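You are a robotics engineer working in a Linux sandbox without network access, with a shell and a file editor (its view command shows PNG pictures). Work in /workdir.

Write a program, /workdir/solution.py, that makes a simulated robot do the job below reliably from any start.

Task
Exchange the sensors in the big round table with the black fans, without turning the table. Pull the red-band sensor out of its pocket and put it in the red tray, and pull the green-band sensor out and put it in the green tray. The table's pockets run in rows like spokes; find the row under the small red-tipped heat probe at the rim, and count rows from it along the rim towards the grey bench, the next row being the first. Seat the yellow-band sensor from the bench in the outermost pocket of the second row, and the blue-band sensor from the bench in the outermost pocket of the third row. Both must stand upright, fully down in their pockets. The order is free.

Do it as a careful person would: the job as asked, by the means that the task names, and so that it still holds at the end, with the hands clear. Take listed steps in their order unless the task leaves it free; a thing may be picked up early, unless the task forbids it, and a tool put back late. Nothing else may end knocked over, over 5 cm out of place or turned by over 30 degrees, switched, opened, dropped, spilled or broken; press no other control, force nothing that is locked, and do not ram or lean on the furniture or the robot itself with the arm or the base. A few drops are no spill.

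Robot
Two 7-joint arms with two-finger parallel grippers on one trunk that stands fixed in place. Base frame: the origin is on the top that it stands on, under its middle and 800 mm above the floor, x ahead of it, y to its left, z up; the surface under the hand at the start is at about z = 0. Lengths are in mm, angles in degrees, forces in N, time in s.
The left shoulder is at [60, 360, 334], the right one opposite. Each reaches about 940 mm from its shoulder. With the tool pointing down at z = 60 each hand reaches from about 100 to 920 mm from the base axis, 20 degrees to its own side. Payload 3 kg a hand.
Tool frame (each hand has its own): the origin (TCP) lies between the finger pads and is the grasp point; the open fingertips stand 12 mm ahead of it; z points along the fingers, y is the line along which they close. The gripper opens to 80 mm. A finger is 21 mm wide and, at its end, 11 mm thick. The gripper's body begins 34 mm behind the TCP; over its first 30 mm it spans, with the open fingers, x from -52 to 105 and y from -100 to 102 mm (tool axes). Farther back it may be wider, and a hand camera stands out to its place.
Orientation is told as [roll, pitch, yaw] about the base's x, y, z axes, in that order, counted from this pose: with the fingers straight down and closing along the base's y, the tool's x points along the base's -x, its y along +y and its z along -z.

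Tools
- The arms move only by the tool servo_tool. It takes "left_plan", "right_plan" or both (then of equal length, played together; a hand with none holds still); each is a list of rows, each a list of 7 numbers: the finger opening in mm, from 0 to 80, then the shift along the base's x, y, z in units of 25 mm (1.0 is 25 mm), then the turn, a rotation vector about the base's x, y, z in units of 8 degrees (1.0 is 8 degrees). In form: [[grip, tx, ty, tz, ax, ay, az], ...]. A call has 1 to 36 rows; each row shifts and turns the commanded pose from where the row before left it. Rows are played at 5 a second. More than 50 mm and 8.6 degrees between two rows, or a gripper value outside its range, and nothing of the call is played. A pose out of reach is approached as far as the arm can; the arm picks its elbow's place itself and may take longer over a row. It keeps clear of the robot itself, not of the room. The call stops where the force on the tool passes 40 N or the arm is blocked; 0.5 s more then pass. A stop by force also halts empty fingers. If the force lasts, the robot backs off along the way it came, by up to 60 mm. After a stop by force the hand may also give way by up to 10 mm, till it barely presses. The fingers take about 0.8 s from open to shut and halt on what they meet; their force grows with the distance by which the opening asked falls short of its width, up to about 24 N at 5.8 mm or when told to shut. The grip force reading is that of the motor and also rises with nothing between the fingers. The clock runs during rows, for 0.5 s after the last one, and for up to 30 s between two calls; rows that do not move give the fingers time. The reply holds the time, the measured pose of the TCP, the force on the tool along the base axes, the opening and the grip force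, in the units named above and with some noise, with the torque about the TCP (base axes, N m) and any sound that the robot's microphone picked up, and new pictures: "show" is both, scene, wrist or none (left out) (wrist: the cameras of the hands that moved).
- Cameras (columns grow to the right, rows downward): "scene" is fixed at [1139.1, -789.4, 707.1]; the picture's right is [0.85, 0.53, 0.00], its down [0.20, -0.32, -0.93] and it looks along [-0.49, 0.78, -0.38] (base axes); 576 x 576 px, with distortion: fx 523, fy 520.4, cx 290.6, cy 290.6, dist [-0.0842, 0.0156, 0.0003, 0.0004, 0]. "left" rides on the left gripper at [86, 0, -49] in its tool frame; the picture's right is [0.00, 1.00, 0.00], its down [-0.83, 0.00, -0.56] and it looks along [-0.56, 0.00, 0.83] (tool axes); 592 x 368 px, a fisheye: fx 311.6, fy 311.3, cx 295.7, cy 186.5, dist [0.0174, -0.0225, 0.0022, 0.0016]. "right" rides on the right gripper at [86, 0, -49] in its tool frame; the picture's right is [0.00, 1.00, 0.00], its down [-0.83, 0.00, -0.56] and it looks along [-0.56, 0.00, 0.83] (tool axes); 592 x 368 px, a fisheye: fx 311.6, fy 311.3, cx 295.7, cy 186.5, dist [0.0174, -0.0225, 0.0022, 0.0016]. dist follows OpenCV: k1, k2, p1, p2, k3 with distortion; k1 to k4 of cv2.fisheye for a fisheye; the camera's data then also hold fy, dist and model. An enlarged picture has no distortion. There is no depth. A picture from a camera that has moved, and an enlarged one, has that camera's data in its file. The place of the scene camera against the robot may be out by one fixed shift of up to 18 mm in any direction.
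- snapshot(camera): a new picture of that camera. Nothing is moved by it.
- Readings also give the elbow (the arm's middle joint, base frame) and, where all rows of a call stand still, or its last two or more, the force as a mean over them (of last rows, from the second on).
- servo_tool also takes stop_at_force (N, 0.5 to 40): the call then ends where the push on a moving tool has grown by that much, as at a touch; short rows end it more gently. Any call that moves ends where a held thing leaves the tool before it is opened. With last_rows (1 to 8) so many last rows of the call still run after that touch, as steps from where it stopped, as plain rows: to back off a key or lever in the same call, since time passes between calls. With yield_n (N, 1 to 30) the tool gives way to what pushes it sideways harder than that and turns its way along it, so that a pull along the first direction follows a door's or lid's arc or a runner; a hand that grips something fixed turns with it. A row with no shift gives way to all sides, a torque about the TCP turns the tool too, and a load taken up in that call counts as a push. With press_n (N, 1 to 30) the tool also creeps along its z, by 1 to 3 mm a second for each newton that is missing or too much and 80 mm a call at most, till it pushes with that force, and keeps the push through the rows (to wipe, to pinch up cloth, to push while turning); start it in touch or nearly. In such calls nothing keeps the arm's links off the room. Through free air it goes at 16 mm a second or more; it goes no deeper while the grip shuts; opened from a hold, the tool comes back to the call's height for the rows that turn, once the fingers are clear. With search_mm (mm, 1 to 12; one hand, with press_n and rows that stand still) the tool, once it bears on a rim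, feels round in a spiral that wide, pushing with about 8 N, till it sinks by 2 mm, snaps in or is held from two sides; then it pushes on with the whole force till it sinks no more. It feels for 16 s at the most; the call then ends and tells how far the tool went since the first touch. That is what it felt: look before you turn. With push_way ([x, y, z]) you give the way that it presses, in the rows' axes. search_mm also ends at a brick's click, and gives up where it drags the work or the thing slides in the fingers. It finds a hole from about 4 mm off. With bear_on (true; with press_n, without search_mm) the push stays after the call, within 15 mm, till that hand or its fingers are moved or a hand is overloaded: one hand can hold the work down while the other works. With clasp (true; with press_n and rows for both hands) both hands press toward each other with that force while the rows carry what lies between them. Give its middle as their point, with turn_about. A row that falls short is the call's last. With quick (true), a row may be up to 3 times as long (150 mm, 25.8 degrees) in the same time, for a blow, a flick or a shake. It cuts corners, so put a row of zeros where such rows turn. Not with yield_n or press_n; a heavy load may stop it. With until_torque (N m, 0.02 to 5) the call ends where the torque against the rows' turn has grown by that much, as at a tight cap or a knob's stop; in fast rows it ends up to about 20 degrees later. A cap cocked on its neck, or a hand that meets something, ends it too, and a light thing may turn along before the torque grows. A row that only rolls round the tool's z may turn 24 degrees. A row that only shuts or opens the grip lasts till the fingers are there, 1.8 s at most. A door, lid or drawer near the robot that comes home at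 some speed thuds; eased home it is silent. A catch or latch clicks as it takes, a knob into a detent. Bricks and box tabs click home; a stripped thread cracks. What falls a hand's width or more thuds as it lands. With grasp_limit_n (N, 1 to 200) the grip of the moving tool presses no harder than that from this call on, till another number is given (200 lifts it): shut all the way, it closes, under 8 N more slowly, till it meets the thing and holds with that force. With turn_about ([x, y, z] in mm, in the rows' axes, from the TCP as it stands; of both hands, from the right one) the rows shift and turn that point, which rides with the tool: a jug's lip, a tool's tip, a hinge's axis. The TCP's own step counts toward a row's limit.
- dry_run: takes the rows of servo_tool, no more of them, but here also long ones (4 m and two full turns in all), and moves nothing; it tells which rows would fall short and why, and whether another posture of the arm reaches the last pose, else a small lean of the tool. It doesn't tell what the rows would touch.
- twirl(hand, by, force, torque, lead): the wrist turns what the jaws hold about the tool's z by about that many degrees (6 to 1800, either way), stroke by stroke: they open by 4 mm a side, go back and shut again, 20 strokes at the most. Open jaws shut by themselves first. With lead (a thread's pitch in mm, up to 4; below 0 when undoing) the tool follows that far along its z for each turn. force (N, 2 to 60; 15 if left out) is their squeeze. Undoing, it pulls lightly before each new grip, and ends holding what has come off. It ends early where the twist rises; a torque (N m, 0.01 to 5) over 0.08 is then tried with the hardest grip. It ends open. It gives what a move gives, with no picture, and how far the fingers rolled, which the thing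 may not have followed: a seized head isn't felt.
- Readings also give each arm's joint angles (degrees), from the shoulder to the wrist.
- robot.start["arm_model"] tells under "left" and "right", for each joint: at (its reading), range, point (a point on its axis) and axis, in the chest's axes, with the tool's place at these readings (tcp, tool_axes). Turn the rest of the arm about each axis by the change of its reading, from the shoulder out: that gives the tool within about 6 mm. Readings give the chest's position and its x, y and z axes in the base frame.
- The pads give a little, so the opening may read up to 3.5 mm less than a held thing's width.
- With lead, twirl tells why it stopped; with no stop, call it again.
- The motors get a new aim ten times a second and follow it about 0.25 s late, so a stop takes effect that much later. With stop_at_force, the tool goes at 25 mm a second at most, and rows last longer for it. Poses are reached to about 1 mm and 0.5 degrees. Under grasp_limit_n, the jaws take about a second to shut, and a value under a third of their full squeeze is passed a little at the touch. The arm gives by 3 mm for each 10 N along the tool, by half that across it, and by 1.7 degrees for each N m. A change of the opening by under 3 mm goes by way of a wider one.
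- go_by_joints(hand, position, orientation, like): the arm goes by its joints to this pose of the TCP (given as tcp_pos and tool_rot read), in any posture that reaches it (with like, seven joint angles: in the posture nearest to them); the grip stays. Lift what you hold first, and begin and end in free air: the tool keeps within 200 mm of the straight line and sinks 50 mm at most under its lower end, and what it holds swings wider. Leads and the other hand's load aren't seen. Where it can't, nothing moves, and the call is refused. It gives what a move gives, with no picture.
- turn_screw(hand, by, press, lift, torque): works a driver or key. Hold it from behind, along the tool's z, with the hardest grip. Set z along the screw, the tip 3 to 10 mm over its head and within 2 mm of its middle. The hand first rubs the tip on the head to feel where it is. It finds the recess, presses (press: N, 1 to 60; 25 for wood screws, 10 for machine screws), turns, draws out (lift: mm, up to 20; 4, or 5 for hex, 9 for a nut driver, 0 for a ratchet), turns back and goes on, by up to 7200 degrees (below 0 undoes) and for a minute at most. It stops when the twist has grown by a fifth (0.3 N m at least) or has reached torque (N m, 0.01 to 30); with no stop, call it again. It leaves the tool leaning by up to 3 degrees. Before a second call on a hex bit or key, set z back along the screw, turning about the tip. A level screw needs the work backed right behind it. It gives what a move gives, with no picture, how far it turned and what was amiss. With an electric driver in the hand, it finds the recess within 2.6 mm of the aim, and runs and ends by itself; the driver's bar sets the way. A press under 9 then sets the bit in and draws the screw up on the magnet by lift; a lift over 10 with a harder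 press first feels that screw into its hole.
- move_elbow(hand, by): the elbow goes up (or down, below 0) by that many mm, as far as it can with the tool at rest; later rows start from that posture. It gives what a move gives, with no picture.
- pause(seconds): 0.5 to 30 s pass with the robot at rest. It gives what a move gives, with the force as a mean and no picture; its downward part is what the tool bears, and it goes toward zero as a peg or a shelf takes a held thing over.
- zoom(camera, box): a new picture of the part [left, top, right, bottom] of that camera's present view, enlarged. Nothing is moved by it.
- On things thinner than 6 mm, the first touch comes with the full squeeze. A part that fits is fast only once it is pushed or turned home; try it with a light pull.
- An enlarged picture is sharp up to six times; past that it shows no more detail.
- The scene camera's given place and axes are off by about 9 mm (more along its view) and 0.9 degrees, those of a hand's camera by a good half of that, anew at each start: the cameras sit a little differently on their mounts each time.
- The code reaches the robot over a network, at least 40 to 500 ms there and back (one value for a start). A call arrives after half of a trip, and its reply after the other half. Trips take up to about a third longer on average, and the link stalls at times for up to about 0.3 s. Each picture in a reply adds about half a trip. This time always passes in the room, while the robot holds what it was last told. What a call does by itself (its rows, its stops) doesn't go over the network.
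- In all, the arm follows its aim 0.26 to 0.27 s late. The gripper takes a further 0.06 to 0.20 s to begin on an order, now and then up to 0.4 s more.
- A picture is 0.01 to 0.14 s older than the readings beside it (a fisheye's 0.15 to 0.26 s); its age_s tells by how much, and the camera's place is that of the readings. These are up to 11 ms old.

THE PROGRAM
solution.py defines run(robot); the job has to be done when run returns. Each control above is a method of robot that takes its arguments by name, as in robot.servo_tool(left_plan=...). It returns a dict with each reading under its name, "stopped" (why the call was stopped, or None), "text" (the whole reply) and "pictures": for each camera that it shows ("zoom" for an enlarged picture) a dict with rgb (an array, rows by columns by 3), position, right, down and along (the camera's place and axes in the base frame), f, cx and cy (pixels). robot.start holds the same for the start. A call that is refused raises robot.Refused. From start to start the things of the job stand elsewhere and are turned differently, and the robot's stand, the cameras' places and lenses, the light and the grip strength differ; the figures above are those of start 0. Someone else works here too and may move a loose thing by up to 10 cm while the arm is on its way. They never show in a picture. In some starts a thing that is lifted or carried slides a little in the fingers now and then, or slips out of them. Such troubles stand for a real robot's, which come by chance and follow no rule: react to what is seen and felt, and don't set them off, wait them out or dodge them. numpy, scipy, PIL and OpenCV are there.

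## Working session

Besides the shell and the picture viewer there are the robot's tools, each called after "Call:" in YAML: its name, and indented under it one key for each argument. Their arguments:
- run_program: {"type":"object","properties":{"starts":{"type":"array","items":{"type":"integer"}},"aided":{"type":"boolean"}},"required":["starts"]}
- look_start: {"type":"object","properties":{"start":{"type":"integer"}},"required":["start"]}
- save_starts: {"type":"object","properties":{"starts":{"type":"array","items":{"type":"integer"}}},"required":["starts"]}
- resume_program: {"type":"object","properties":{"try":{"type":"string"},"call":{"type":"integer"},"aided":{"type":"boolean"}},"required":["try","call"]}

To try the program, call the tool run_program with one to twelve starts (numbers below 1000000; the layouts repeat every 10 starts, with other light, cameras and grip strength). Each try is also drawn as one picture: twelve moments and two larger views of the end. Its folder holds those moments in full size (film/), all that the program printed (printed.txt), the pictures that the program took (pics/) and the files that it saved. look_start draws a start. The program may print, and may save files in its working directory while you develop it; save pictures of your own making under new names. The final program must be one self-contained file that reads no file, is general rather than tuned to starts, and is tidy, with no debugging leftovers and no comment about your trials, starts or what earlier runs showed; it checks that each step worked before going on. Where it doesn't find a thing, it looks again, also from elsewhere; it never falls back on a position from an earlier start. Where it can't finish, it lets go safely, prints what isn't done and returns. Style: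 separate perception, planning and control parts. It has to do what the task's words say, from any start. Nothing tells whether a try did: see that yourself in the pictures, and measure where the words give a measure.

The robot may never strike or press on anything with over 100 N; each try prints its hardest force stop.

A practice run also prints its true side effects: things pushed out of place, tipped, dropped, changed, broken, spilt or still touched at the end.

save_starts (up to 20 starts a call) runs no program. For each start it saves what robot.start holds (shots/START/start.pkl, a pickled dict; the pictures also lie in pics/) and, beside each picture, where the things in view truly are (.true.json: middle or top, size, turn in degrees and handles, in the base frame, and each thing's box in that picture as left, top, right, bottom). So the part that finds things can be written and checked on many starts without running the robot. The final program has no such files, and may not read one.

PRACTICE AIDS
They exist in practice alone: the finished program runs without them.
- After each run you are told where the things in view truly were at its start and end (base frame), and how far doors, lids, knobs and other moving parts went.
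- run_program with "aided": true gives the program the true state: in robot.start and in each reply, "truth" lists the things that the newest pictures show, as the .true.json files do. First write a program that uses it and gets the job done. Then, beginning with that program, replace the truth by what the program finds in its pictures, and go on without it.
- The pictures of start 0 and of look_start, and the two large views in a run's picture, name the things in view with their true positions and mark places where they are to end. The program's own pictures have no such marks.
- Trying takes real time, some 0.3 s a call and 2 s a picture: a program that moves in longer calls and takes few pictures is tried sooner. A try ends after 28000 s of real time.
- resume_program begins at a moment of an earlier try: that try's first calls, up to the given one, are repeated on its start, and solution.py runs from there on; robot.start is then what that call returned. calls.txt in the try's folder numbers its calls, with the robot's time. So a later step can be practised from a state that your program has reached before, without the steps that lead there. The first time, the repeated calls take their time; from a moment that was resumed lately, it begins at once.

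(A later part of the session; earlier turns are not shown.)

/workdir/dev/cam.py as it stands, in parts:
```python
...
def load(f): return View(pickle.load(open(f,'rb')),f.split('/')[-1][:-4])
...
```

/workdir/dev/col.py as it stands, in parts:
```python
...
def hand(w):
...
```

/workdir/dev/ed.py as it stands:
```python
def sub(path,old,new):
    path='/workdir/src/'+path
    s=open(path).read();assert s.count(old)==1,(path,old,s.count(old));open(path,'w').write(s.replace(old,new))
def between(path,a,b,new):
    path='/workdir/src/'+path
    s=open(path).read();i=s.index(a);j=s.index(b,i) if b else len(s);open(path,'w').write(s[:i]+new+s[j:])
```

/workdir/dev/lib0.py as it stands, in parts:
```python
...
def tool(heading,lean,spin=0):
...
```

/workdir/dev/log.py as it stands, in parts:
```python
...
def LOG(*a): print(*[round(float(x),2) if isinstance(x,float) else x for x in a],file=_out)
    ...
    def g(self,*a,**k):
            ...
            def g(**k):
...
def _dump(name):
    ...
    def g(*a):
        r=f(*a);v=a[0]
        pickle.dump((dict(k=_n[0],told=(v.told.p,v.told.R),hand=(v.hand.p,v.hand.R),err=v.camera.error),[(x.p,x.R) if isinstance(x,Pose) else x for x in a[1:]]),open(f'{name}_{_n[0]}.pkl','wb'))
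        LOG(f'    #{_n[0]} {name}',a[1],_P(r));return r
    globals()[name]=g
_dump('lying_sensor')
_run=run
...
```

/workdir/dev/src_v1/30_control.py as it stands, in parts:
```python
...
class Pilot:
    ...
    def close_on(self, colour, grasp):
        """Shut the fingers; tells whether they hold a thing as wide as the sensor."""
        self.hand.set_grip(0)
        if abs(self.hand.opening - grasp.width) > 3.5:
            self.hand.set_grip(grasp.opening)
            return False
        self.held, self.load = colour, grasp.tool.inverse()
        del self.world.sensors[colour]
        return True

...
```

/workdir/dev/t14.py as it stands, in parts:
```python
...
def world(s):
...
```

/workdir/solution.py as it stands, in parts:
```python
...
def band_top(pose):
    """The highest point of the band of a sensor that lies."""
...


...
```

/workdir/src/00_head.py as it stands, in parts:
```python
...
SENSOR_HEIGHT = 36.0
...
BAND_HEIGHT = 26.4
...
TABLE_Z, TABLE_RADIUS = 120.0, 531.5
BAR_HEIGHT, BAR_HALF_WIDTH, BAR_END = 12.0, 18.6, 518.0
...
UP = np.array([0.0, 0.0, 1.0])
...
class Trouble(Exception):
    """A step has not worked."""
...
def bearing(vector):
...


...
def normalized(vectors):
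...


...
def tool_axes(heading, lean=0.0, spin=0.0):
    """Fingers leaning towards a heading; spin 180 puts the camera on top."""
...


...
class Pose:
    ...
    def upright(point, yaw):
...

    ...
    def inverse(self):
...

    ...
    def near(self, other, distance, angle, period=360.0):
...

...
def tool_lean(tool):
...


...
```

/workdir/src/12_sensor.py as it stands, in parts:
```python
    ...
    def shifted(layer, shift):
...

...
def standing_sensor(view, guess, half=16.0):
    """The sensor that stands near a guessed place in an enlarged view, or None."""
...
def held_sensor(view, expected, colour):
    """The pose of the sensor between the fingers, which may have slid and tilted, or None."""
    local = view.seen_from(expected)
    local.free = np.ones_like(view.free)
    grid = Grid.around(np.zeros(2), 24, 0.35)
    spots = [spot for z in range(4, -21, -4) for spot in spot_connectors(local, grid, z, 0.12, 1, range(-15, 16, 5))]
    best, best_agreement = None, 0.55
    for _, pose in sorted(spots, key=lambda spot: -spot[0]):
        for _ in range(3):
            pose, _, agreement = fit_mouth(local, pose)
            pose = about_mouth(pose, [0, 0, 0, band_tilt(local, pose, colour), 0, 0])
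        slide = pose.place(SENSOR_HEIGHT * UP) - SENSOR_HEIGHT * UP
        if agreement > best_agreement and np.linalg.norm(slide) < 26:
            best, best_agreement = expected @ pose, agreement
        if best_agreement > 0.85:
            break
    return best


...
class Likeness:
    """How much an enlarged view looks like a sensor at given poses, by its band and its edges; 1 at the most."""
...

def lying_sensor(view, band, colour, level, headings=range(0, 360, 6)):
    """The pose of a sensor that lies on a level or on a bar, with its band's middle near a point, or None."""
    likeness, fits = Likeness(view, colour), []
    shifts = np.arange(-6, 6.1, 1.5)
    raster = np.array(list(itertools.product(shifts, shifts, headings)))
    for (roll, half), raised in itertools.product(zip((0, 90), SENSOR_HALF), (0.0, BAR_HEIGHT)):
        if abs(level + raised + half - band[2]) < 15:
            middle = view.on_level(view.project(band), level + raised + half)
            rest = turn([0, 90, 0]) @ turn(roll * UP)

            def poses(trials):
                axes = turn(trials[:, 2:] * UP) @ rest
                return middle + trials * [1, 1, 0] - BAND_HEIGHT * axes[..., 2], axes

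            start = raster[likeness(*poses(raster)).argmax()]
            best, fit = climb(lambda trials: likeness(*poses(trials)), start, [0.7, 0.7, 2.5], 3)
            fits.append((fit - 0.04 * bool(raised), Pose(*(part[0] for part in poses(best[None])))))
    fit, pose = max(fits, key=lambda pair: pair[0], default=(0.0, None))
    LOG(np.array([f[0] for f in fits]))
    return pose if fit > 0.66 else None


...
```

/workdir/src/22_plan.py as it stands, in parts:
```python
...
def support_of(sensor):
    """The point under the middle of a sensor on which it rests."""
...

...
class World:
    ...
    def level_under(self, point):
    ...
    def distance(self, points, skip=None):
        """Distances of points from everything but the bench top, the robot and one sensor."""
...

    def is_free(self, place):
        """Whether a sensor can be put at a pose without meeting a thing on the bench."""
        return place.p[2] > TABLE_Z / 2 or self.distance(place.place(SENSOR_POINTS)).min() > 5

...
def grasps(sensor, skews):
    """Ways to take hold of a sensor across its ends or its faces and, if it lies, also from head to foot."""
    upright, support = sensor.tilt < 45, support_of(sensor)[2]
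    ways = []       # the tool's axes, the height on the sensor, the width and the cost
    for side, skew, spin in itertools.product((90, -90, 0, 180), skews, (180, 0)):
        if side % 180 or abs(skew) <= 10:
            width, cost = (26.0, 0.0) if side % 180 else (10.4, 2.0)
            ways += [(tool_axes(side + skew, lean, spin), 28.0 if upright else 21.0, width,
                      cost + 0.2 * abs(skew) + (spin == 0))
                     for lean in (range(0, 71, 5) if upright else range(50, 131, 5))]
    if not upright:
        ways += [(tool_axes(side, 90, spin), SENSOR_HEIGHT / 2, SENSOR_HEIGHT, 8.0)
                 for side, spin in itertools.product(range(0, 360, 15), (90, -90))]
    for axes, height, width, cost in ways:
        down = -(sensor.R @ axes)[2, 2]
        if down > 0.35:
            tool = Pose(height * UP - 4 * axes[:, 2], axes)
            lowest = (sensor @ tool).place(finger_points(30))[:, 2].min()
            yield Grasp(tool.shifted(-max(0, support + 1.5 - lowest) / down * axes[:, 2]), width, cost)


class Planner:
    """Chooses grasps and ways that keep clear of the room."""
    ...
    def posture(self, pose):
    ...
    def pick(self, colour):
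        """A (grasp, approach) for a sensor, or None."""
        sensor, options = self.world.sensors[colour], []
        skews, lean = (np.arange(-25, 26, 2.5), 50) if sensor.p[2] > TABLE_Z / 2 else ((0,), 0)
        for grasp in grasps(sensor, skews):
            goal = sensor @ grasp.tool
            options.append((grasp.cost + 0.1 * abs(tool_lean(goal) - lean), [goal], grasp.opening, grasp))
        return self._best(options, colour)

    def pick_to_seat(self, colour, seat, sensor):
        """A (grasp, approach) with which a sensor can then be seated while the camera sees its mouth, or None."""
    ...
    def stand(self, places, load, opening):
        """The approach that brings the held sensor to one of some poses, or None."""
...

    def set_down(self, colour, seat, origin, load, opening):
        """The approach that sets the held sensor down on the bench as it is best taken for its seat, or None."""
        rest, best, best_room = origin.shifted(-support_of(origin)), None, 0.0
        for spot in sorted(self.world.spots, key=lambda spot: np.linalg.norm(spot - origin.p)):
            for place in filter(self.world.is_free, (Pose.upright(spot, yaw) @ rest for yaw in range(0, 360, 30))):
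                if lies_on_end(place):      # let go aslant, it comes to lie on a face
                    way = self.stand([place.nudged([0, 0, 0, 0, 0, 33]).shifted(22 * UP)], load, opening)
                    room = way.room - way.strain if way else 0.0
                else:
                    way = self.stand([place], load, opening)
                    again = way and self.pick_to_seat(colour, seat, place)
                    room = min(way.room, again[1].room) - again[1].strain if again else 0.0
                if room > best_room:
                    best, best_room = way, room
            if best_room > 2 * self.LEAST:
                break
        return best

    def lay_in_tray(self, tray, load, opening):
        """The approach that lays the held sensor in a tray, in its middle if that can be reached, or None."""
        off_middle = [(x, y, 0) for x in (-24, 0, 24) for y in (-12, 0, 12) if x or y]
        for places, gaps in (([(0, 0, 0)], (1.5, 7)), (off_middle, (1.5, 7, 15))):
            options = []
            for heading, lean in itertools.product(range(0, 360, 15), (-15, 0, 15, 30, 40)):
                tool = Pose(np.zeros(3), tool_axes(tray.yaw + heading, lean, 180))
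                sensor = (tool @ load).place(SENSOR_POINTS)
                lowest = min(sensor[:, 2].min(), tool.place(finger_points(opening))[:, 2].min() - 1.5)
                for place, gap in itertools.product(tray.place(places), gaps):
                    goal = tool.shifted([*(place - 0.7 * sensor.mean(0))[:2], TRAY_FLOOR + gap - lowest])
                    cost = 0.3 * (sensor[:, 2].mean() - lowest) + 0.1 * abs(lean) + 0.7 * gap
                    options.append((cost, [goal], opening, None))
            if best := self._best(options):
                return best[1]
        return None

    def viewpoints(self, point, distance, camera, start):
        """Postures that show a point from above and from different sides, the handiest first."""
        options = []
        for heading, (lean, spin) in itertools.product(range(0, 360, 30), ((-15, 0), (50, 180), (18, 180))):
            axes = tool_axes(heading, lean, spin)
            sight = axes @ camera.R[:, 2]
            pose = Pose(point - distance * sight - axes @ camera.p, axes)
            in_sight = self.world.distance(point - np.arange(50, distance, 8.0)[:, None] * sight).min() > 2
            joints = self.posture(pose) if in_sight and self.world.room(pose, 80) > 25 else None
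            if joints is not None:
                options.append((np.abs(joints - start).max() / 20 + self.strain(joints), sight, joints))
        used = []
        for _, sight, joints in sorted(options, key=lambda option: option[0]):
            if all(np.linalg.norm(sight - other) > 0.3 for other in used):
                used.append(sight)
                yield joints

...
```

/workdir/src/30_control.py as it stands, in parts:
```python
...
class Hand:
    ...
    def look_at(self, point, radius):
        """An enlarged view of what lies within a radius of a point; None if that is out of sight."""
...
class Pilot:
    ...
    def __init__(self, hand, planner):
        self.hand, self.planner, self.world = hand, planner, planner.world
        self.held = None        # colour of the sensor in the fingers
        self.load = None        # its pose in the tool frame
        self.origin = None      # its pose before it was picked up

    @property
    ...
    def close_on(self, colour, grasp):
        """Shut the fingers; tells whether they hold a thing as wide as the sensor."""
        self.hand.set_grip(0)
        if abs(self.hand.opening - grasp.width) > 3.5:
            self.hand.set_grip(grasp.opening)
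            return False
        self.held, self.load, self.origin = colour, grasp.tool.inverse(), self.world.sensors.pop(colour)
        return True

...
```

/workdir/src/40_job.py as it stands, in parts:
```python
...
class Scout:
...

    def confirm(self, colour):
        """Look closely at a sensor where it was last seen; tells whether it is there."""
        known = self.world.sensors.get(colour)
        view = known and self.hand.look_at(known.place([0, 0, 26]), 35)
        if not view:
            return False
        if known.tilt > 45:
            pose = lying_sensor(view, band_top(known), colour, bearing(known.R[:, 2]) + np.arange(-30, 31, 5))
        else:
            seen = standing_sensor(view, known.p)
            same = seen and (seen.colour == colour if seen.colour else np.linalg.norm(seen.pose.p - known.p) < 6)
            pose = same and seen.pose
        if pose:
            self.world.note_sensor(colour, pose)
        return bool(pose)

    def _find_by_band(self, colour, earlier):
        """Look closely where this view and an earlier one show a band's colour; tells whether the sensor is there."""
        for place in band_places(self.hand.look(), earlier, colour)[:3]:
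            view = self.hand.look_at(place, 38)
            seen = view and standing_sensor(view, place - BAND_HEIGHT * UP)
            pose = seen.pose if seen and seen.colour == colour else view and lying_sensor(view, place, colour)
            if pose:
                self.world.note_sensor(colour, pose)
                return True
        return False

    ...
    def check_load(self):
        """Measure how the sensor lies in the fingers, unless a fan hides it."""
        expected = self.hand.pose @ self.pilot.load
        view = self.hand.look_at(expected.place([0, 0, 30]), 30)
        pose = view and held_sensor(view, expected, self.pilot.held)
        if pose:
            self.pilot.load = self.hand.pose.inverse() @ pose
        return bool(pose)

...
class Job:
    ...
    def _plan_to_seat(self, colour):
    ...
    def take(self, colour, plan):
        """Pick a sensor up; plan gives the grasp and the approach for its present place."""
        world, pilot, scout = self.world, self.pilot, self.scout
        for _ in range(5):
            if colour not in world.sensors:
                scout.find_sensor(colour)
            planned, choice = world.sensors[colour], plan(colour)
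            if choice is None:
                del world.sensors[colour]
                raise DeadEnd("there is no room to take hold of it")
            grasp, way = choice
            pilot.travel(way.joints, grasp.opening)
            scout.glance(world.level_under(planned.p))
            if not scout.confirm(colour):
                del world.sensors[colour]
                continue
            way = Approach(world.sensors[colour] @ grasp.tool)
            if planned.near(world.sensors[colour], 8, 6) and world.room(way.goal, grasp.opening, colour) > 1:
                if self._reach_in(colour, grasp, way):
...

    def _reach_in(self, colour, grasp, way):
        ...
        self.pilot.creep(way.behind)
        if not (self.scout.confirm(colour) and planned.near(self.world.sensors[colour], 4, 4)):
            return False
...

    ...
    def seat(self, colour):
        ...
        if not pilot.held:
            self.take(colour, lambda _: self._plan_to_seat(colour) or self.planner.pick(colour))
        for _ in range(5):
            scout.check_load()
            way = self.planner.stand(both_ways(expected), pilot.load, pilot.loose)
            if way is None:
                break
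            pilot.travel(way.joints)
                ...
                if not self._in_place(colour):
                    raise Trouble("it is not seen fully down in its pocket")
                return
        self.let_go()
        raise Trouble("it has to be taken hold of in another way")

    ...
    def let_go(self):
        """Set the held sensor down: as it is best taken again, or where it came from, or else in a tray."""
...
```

```bash
cd /workdir && python - <<'EOF'
import sys;sys.path.insert(0,'dev')
from ed import *
# perception
sub('12_sensor.py','def lying_sensor(view, band, colour, level, headings=range(0, 360, 6)):','def lying_sensor(view, band, colour, level, headings=range(0, 360, 6), least=0.64):')
sub('12_sensor.py','''    LOG(np.array([f[0] for f in fits]))
    return pose if fit > 0.66 else None''','''    return pose if fit > least else None''')
sub('12_sensor.py','best, best_agreement = None, 0.55','best, best_agreement = None, 0.6')
sub('12_sensor.py','''        if agreement > best_agreement and np.linalg.norm(slide) < 26:''','''        between_fingers = abs(expected.R @ slide @ view.hand.R[:, 1]) < 4
        if agreement > best_agreement and between_fingers and np.linalg.norm(slide) < 26:''')
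# world / planner
sub('22_plan.py','''    def is_free(self, place):''','''    def in_sight(self, eye, point):
        """Whether nothing stands between an eye and the surroundings of a point."""
        steps = np.arange(35, np.linalg.norm(eye - point), 4.0)[:, None]
        return self.distance(point + steps * normalized(eye - point)).min(initial=np.inf) > 2

    def is_free(self, place):''')
sub('22_plan.py','''            in_sight = self.world.distance(point - np.arange(50, distance, 8.0)[:, None] * sight).min() > 2
            joints = self.posture(pose) if in_sight and self.world.room(pose, 80) > 25 else None
''','''            good = self.world.in_sight(pose.place(camera.p), point) and self.world.room(pose, 80) > 25
            joints = self.posture(pose) if good else None
''')
sub('22_plan.py','''    for side, skew, spin in itertools.product((90, -90, 0, 180), skews, (180, 0)):
        if side % 180 or abs(skew) <= 10:
            width, cost = (26.0, 0.0) if side % 180 else (10.4, 2.0)
            ways += [(tool_axes(side + skew, lean, spin), 28.0 if upright else 21.0, width,
                      cost + 0.2 * abs(skew) + (spin == 0))
                     for lean in (range(0, 71, 5) if upright else range(50, 131, 5))]
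''','''    leans, heights = (range(0, 71, 5), (24.5, 28.0)) if upright else (range(50, 131, 5), (21.0,))
    for side, skew, spin, lean, height in itertools.product((90, -90, 0, 180), skews, (180, 0), leans, heights):
        cost = 0.2 * abs(skew) + (spin == 0) + 2 * (height - heights[0])
        if side % 180:
            ways.append((tool_axes(side + skew, lean, spin), height, 26.0, cost))
        elif abs(skew) <= 10:
            ways.append((tool_axes(side + skew, lean, spin), height, 10.4, cost + 2))
''')
sub('22_plan.py','''            goal = sensor @ grasp.tool
            options.append((grasp.cost + 0.1 * abs(tool_lean(goal) - lean), [goal], grasp.opening, grasp))
''','''            cost = grasp.cost + 0.1 * abs(tool_lean(grasp.tool) - lean)
            options.append((cost, [sensor @ grasp.tool], grasp.opening, grasp))
''')
between('22_plan.py','    def set_down(','    def lay_in_tray(','''    def set_down(self, colour, seat, origin, load, opening):
        """The approach that sets the held sensor down on the bench as it is best taken for its seat, or None."""
        rests = [Pose.upright(np.zeros(3), 0)] + [origin.shifted(-support_of(origin))] * (origin.tilt > 45)
        spots = sorted(self.world.spots, key=lambda spot: np.linalg.norm(spot - origin.p))
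        best, best_room = None, 0.0
        for rest, spot in itertools.product(rests, spots):
            for place in filter(self.world.is_free, (Pose.upright(spot, yaw) @ rest for yaw in range(0, 360, 30))):
                if way := self.stand([place], load, opening):
                    again = self.pick_to_seat(colour, seat, place)
                    room = min(way.room, again[1].room) - again[1].strain if again else 0.01 * way.room
                    if room > best_room:
                        best, best_room = way, room
            if best_room > 2 * self.LEAST:
                break
        return best

''')
# job
sub('40_job.py','''            pose = lying_sensor(view, band_top(known), colour, bearing(known.R[:, 2]) + np.arange(-30, 31, 5))
''','''            band, headings = known.place(BAND_HEIGHT * UP), bearing(known.R[:, 2]) + np.arange(-30, 31, 6)
            pose = lying_sensor(view, band, colour, self.world.level_under(band), headings, 0.54)
''')
sub('40_job.py','''            view = self.hand.look_at(place, 38)
            seen = view and standing_sensor(view, place - BAND_HEIGHT * UP)
            pose = seen.pose if seen and seen.colour == colour else view and lying_sensor(view, place, colour)
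            if pose:
''','''            level = self.world.level_under(place)
            view = -6 < place[2] - level < SENSOR_HEIGHT + BAR_HEIGHT and self.hand.look_at(place, 38)
            if not view:
                continue
            seen = standing_sensor(view, place - BAND_HEIGHT * UP)
            pose = seen.pose if seen and seen.colour == colour else lying_sensor(view, place - 4 * UP, colour, level)
            if pose:
''')
sub('40_job.py','''        view = self.hand.look_at(expected.place([0, 0, 30]), 30)
''','''        eye, top = self.hand.pose.place(self.hand.camera_mount.p), expected.place([0, 0, 30])
        view = self.world.in_sight(eye, top) and self.hand.look_at(top, 30)
''')
EOF
grep -n "level_under\|SEAT_Z" src/*.py
```

```text
src/00_head.py:40:SEAT_Z = TABLE_Z + BAR_HEIGHT - POCKET_DEPTH
src/22_plan.py:53:    def level_under(self, point):
src/22_plan.py:54:        return SEAT_Z if np.linalg.norm((point - self.table.centre)[:2]) < TABLE_RADIUS + 60 else 0.0
src/40_job.py:44:            if self.world.table is None or self.world.level_under(spot.p) == level:
src/40_job.py:67:                    sightings += self._sightings(SEAT_Z, 380)
src/40_job.py:97:            pose = lying_sensor(view, band, colour, self.world.level_under(band), headings, 0.54)
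src/40_job.py:109:            level = self.world.level_under(place)
src/40_job.py:123:        near = self.views_of(np.r_[last[:2], self.world.level_under(last)], 260, 4)
src/40_job.py:125:            if colour in self.glance(0.0, SEAT_Z) or self._find_by_band(colour, earlier[-3:]):
src/40_job.py:266:            scout.glance(world.level_under(planned.p))
src/40_job.py:368:            self.scout.glance(self.world.level_under(way.goal.p))
```

```bash
cd /workdir && python - <<'EOF'
import sys;sys.path.insert(0,'dev')
from ed import *
sub('40_job.py','''            band, headings = known.place(BAND_HEIGHT * UP), bearing(known.R[:, 2]) + np.arange(-30, 31, 6)
            pose = lying_sensor(view, band, colour, self.world.level_under(band), headings, 0.54)
''','''            level, headings = self.world.level_under(known.p), bearing(known.R[:, 2]) + np.arange(-30, 31, 6)
            pose = lying_sensor(view, known.place(BAND_HEIGHT * UP), colour, level, headings, 0.54)
''')
sub('12_sensor.py','''    """The pose of a sensor that lies on a level or on a bar, with its band's middle near a point, or None."""
    likeness, fits = Likeness(view, colour), []
''','''    """The pose of a sensor that lies on a level or on a bar, with its band's middle near a point, or None."""
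    likeness, level, fits = Likeness(view, colour), min(level, TABLE_Z), []
''')
sub('40_job.py','planned.near(world.sensors[colour], 8, 6)','planned.near(world.sensors[colour], 8, 9)')
sub('40_job.py','planned.near(self.world.sensors[colour], 4, 4)','planned.near(self.world.sensors[colour], 4, 8)')
sub('40_job.py','''            self.take(colour, lambda _: self._plan_to_seat(colour) or self.planner.pick(colour))
        for _ in range(5):
            scout.check_load()
            way''','''            self.take(colour, lambda _: self._plan_to_seat(colour) or self.planner.pick(colour))
            if scout.check_load() and pilot.slide > 6:
                self.let_go()
                raise Trouble("it has slid too far to be carried safely")
        for _ in range(5):
            way''')
sub('40_job.py','''                    raise Trouble("it is not seen fully down in its pocket")
                return
''','''                    raise Trouble("it is not seen fully down in its pocket")
                return
            scout.check_load()
''')
sub('30_control.py','''        self.origin = None      # its pose before it was picked up
''','''        self.grasp = None       # how it was taken hold of
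        self.origin = None      # its pose before it was picked up

    @property
    def slide(self):
        """How far the sensor has sunk in the fingers."""
        return self.load.inverse().p[2] - self.grasp.tool.p[2]
''')
sub('30_control.py','''        self.held, self.load, self.origin = colour, grasp.tool.inverse(), self.world.sensors.pop(colour)
''','''        self.held, self.load = colour, grasp.tool.inverse()
        self.grasp, self.origin = grasp, self.world.sensors.pop(colour)
''')
EOF
cat dev/t24.py; cat dev/t14.py
```

```text
# Monte Carlo: a loose thing is moved by up to 100 mm; is there a plan?
exec(open('dev/t14.py').read().split("if __name__")[0])
from multiprocessing import Pool
def one(k):
    rng=np.random.default_rng(k);s=k%10;W=world(s);P=Planner(arm,W)
    for c in ROW_OF:W.note_sensor(c,W.sensors[c])
    d=W.table.centre-[1293.5,676.5,120]
    kind=['yellow','blue','red','green'][(k//10)%4];D=W.sensors if kind in ROW_OF else W.trays;old=D.pop(kind)
    for _ in range(100):
        new=Pose.upright(old.p+rng.uniform(40,100)*unit(rng.uniform(0,360)),old.yaw+rng.uniform(-40,40))
        pts=new.place(SENSOR_POINTS if kind in ROW_OF else box_points([-55,-40,0],[55,40,30]))
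        if W.distance(pts).min()>10 and pts[:,0].max()<650+d[0] and np.linalg.norm(pts[:,:2],axis=1).min()>60 and all(np.linalg.norm(t.p-new.p)>50 for t in W.trays.values()):break
    D[kind]=new;out=[];t=time.time()
    if kind in TRAY_OF:
        g,w=P.pick(kind);w2=P.lay_in_tray(new,g.tool.inverse(),g.width+13);return k,kind,new.p.round(),'ok' if w2 else 'NOTRAY'
    for c in TRAY_OF: del W.sensors[c]
    seats={c:W.table.pocket(W.table.row_towards(np.zeros(3),n)) for c,n in ROW_OF.items()}
    R={c:P.pick_to_seat(c,seats[c],W.sensors[c]) for c in ROW_OF}
    for c in sorted(ROW_OF,key=lambda c:-min(R[c][1].room,14) if R[c] else 0):
        r=P.pick_to_seat(c,seats[c],W.sensors[c])
        if r: out.append('ok')
        else:
            r=P.pick(c)
            if not r: out.append('NOPICK');continue
            o=W.sensors.pop(c);w=P.set_down(c,seats[c],o,r[0].tool.inverse(),r[0].width+13);out.append('turn' if w else 'NOTURN')
        W.sensors[c]=seats[c]
    return k,kind,new.p.round(),*out,round(time.time()-t)
if __name__=='__main__':
    for r in Pool(2).imap_unordered(one,range(int(sys.argv[1]),int(sys.argv[2]))): print(r,flush=True)
exec(open('dev/off.py').read())
st=pickle.load(open('shots/0/start.pkl','rb'));arm=Arm(st,'left')
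def world(s):
    T=truth(s);W=World(arm.shoulder);d=np.array(T['fifth outer pocket']['top'])-[901,367,124]
    W.table=Table(np.array([1293.5,676.5,120])+d,-121.7)
    g=Grid([0,-250],[800,850],3.);xy=g.xy-d[:2]
    h=55.*((abs(xy[...,0]-560)<95)&(xy[...,1]<22))+22*((abs(xy[...,0]-518)<22)&(xy[...,1]<-10))+130*(np.hypot(xy[...,0]-400,xy[...,1]-1080)<340)
    W.set_fixtures(g,h)
    for c in('red','green'):t=T[c+' sorting tray'];W.trays[c]=Pose.upright([*t['centre'][:2],0],t['yaw'])
    for c in BAND_RGB:t=T[c+'-band sensor'];W.sensors[c]=Pose.upright(np.array(t['centre'])-18*UP,t['yaw'])
    return W
def desc(W,w,op,c):
    R=w.goal.R;return f"h{bearing(R[:,2]):.0f} l{tool_lean(w.goal):.0f} {'F' if R[2,0]>0 else 'U'} room{w.room:.0f} {w.joints.round().astype(int).tolist()}"
if __name__=='__main__':
  for s in range(10):
    W=world(s);P=Planner(arm,W);q=P.posture(Pose(np.array([780.,400,300]),tool_axes(15,40,180)))
    def go(w,op,load=None):
        global q
        r=P.route(q,w.joints,op,load);q=w.joints;return 'NOROUTE' if r is None else len(r)
    for c in('red','green'):
        t=time.time();r=P.pick(c)
        if r is None: print(s,c,'NONE');continue
        g,w=r;a=desc(W,w,g.opening,c),go(w,g.opening);del W.sensors[c];w2=P.lay_in_tray(W.trays[c],g.tool.inverse(),g.width+10)
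        print(s,c,g.width,*a,'|',w2 and desc(W,w2,g.opening,c),w2 and go(w2,26,g.tool.inverse()),round(time.time()-t,1))
    for c,k in(('yellow',2),('blue',3)):
        seat=W.table.pocket(W.table.row_towards(np.zeros(3),k));t=time.time();r=P.pick_to_seat(c,seat)
        if r is None: print(s,c,'NONE');continue
        g,w=r;a=desc(W,w,g.opening,c),go(w,g.opening);del W.sensors[c];pl,w2=P.stand(both_ways(seat),g.tool.inverse(),g.width+10)
        print(s,c,*a,'|',desc(W,w2,g.opening,c),go(w2,26,g.tool.inverse()),round(time.time()-t,1));W.sensors[c]=seat
```

```bash
cd /workdir && python - <<'EOF'
s=open('dev/t14.py').read()
s=s.replace("P.pick_to_seat(c,seat)","P.pick_to_seat(c,seat,W.sensors[c])").replace("pl,w2=P.stand","w2=P.stand").replace("print(s,c,g.width,*a","print(s,c,g.width,round(g.tool.place([0,0,4])[2],1),*a").replace("print(s,c,*a,'|',desc","print(s,c,round(g.tool.place([0,0,4])[2],1),*a,'|',desc").replace("for s in range(10):","for s in map(int,sys.argv[1:]):")
open('dev/t14.py','w').write(s)
EOF
(OMP_NUM_THREADS=1 python dev/t14.py 0 1 2 3 4 > /tmp/a.txt 2>&1 & OMP_NUM_THREADS=1 python dev/t14.py 5 6 7 8 9 >/tmp/b.txt 2>&1; wait); cat /tmp/a.txt /tmp/b.txt | sed 's/\[[^]]*\]//g'
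```

```text
0 red 26.0 24.5 h37 l60 F room10  1 | h-67 l15 U room18  1 2.9
0 green 26.0 24.5 h20 l30 F room11  1 | h113 l40 F room12  1 17.1
0 yellow 24.5 h-168 l30 F room12  1 | h38 l30 F room11  1 1.1
0 blue 24.5 h155 l40 F room13  1 | h28 l40 F room10  1 0.7
1 red 26.0 24.5 h37 l60 F room10  1 | h0 l0 U room22  1 3.0
1 green 26.0 24.5 h20 l30 F room11  1 | h162 l15 U room21  1 8.6
1 yellow 24.5 h-122 l40 F room13  1 | h38 l40 F room10  2 1.5
1 blue 24.5 h108 l40 F room13  1 | h28 l40 F room10  1 1.0
2 red 26.0 24.5 h34 l60 F room10  1 | h0 l0 U room23  1 3.3
2 green 26.0 24.5 h20 l30 F room11  1 | h0 l0 U room21  1 8.2
2 yellow NONE
2 blue 24.5 h165 l30 F room12  1 | h28 l30 F room11  1 1.1
3 red 26.0 24.5 h37 l60 F room10  1 | h0 l0 U room22  1 2.6
3 green 26.0 24.5 h20 l30 F room11  1 | h126 l40 F room14  1 14.4
3 yellow 24.5 h144 l40 F room13  1 | h38 l40 F room10  1 0.5
3 blue 24.5 h-175 l40 F room13  3 | h28 l40 F room10  2 1.2
4 red 26.0 24.5 h37 l60 F room10  1 | h0 l0 U room22  1 3.8
4 green 26.0 24.5 h20 l30 F room11  1 | h128 l15 F room20  1 10.0
4 yellow 24.5 h85 l40 F room12  1 | h38 l40 F room10  1 0.5
4 blue 24.5 h-137 l40 F room13  1 | h28 l40 F room10  1 0.8
5 red 26.0 24.5 h26 l65 F room10  1 | h0 l0 U room27  1 3.9
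5 green 26.0 24.5 h20 l30 F room11  1 | h0 l0 U room21  1 12.1
5 yellow 24.5 h110 l40 F room13  1 | h38 l40 F room10  1 0.9
5 blue 24.5 h117 l30 F room10  1 | h28 l30 F room11  1 1.7
6 red 26.0 24.5 h26 l65 F room10  1 | h0 l0 U room27  1 3.7
6 green 26.0 24.5 h20 l30 F room11  1 | h0 l0 U room21  1 8.6
6 yellow 24.5 h10 l35 F room11  1 | h38 l35 F room10  1 1.0
6 blue 24.5 h69 l40 F room13  1 | h28 l40 F room10  1 0.8
7 red 26.0 24.5 h37 l60 F room10  1 | h0 l0 U room21  1 2.8
7 green 26.0 24.5 h20 l30 F room11  1 | h113 l40 F room10  1 19.4
7 yellow 24.5 h-132 l40 F room13  1 | h38 l40 F room10  1 0.7
7 blue 24.5 h-85 l40 F room13  2 | h28 l40 F room10  2 1.1
8 red 26.0 24.5 h37 l60 F room10  1 | h0 l0 U room27  1 4.0
8 green 26.0 24.5 h20 l30 F room11  1 | h168 l30 F room22  1 16.2
8 yellow 24.5 h-173 l35 F room10  1 | h38 l35 F room10  3 1.3
8 blue 24.5 h-127 l40 F room13  3 | h28 l40 F room10  3 1.9
9 red 10.4 28.0 h45 l50 F room8  1 | h0 l0 U room20  1 3.6
9 green 26.0 24.5 h20 l30 F room11  1 | h0 l0 U room21  1 7.8
9 yellow NONE
9 blue 24.5 h-107 l40 F room13  1 | h28 l40 F room10  1 1.0
```

```bash
cd /workdir && cat > dev/t38.py <<'EOF'
exec(open('dev/t14.py').read().split("if __name__")[0])
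W=world(0);P=Planner(arm,W);s=W.sensors['green'];out=[]
for g in grasps(s,np.arange(-25,26,2.5)):
    goal=s@g.tool
    if g.tool.R[2,0]>0 and g.width>20:
        r=W.room(goal,g.opening,'green')
        if r>5: out.append((round(tool_lean(goal)),round(g.tool.place([0,0,4])[2],1),round(bearing(goal.R[:,2]),1),round(r,1),round(g.cost,1)))
best={}
for o in out:
    if o[3]-o[4]>best.get(o[:2],(0,0,0,-99,0))[3]-best.get(o[:2],(0,0,0,-99,0))[4]: best[o[:2]]=o
for k in sorted(best): print(*best[k])
EOF
OMP_NUM_THREADS=1 python dev/t38.py
```

```text
25 24.5 20.0 6.0 0.0
25 28.0 20.0 9.5 7.0
30 24.5 20.0 11.1 0.0
30 28.0 20.0 14.9 7.0
35 24.5 20.0 10.4 0.0
35 28.0 20.0 17.4 7.0
40 24.5 20.0 9.9 0.0
40 28.0 20.0 16.9 7.0
45 24.5 20.0 9.5 0.0
45 28.0 20.0 16.5 7.0
50 24.5 20.0 9.4 0.0
50 28.0 20.0 16.4 7.0
55 24.5 20.0 9.4 0.0
55 28.0 20.0 16.4 7.0
60 24.5 20.0 9.7 0.0
60 28.0 20.0 16.7 7.0
65 24.5 20.0 10.1 0.0
65 28.0 20.0 17.1 7.0
```

```bash
cd /workdir && python - <<'EOF'
import sys;sys.path.insert(0,'dev')
from ed import *
sub('22_plan.py','cost = grasp.cost + 0.1 * abs(tool_lean(grasp.tool) - lean)','cost = grasp.cost + 0.25 * abs(tool_lean(grasp.tool) - lean)')
sub('40_job.py','''        eye, top = self.hand.pose.place(self.hand.camera_mount.p), expected.place([0, 0, 30])
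        view = self.world.in_sight(eye, top) and self.hand.look_at(top, 30)
''','''        view = self.can_see(expected) and self.hand.look_at(expected.place([0, 0, 30]), 30)
''')
sub('40_job.py','''    def confirm(self, colour):''','''    def can_see(self, sensor):
        """Whether nothing, such as a fan, is between the camera and a sensor's pose."""
        return self.world.in_sight(self.hand.pose.place(self.hand.camera_mount.p), sensor.place([0, 0, 30]))

    def confirm(self, colour):''')
sub('40_job.py','''        if not (self.scout.confirm(colour) and planned.near(self.world.sensors[colour], 4, 8)):
            return False
''','''        if self.scout.can_see(planned):
            if not (self.scout.confirm(colour) and planned.near(self.world.sensors[colour], 4, 8)):
                return False
''')
EOF
sed -i "s/^_dump('lying_sensor')/_dump('lying_sensor')/; s/a\[1:\]\]),open/a[1:4]]),open/" dev/log.py
(OMP_NUM_THREADS=1 python dev/t14.py 0 3 > /tmp/a.txt 2>&1 & OMP_NUM_THREADS=1 python dev/t14.py 7 9 >/tmp/b.txt 2>&1; wait); cat /tmp/a.txt /tmp/b.txt | sed 's/\[[^]]*\]//g'; sh dev/mk.sh
```

```text
0 red 26.0 24.5 h32 l50 F room9  1 | h0 l0 U room19  1 4.0
0 green 26.0 24.5 h20 l45 F room10  1 | h113 l40 F room12  1 22.3
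0 yellow 24.5 h-168 l30 F room12  1 | h38 l30 F room11  1 1.4
0 blue 24.5 h155 l40 F room13  1 | h28 l40 F room10  1 1.3
3 red 26.0 24.5 h32 l50 F room9  1 | h0 l0 U room19  1 3.9
3 green 26.0 24.5 h20 l45 F room10  1 | h126 l40 F room14  1 12.9
3 yellow 24.5 h144 l40 F room13  1 | h38 l40 F room10  1 1.2
3 blue 24.5 h-175 l40 F room13  3 | h28 l40 F room10  2 2.0
7 red 26.0 24.5 h32 l50 F room9  1 | h0 l0 U room19  1 2.3
7 green 26.0 24.5 h20 l45 F room10  1 | h113 l40 F room10  1 16.9
7 yellow 24.5 h-132 l40 F room13  1 | h38 l40 F room10  1 0.7
7 blue 24.5 h-85 l40 F room13  2 | h28 l40 F room10  2 1.1
9 red 10.4 28.0 h45 l50 F room8  1 | h0 l0 U room20  1 3.7
9 green 26.0 24.5 h20 l45 F room10  1 | h167 l15 U room20  1 11.5
9 yellow NONE
9 blue 24.5 h-107 l40 F room13  1 | h28 l40 F room10  1 1.6
1858 solution.py
```

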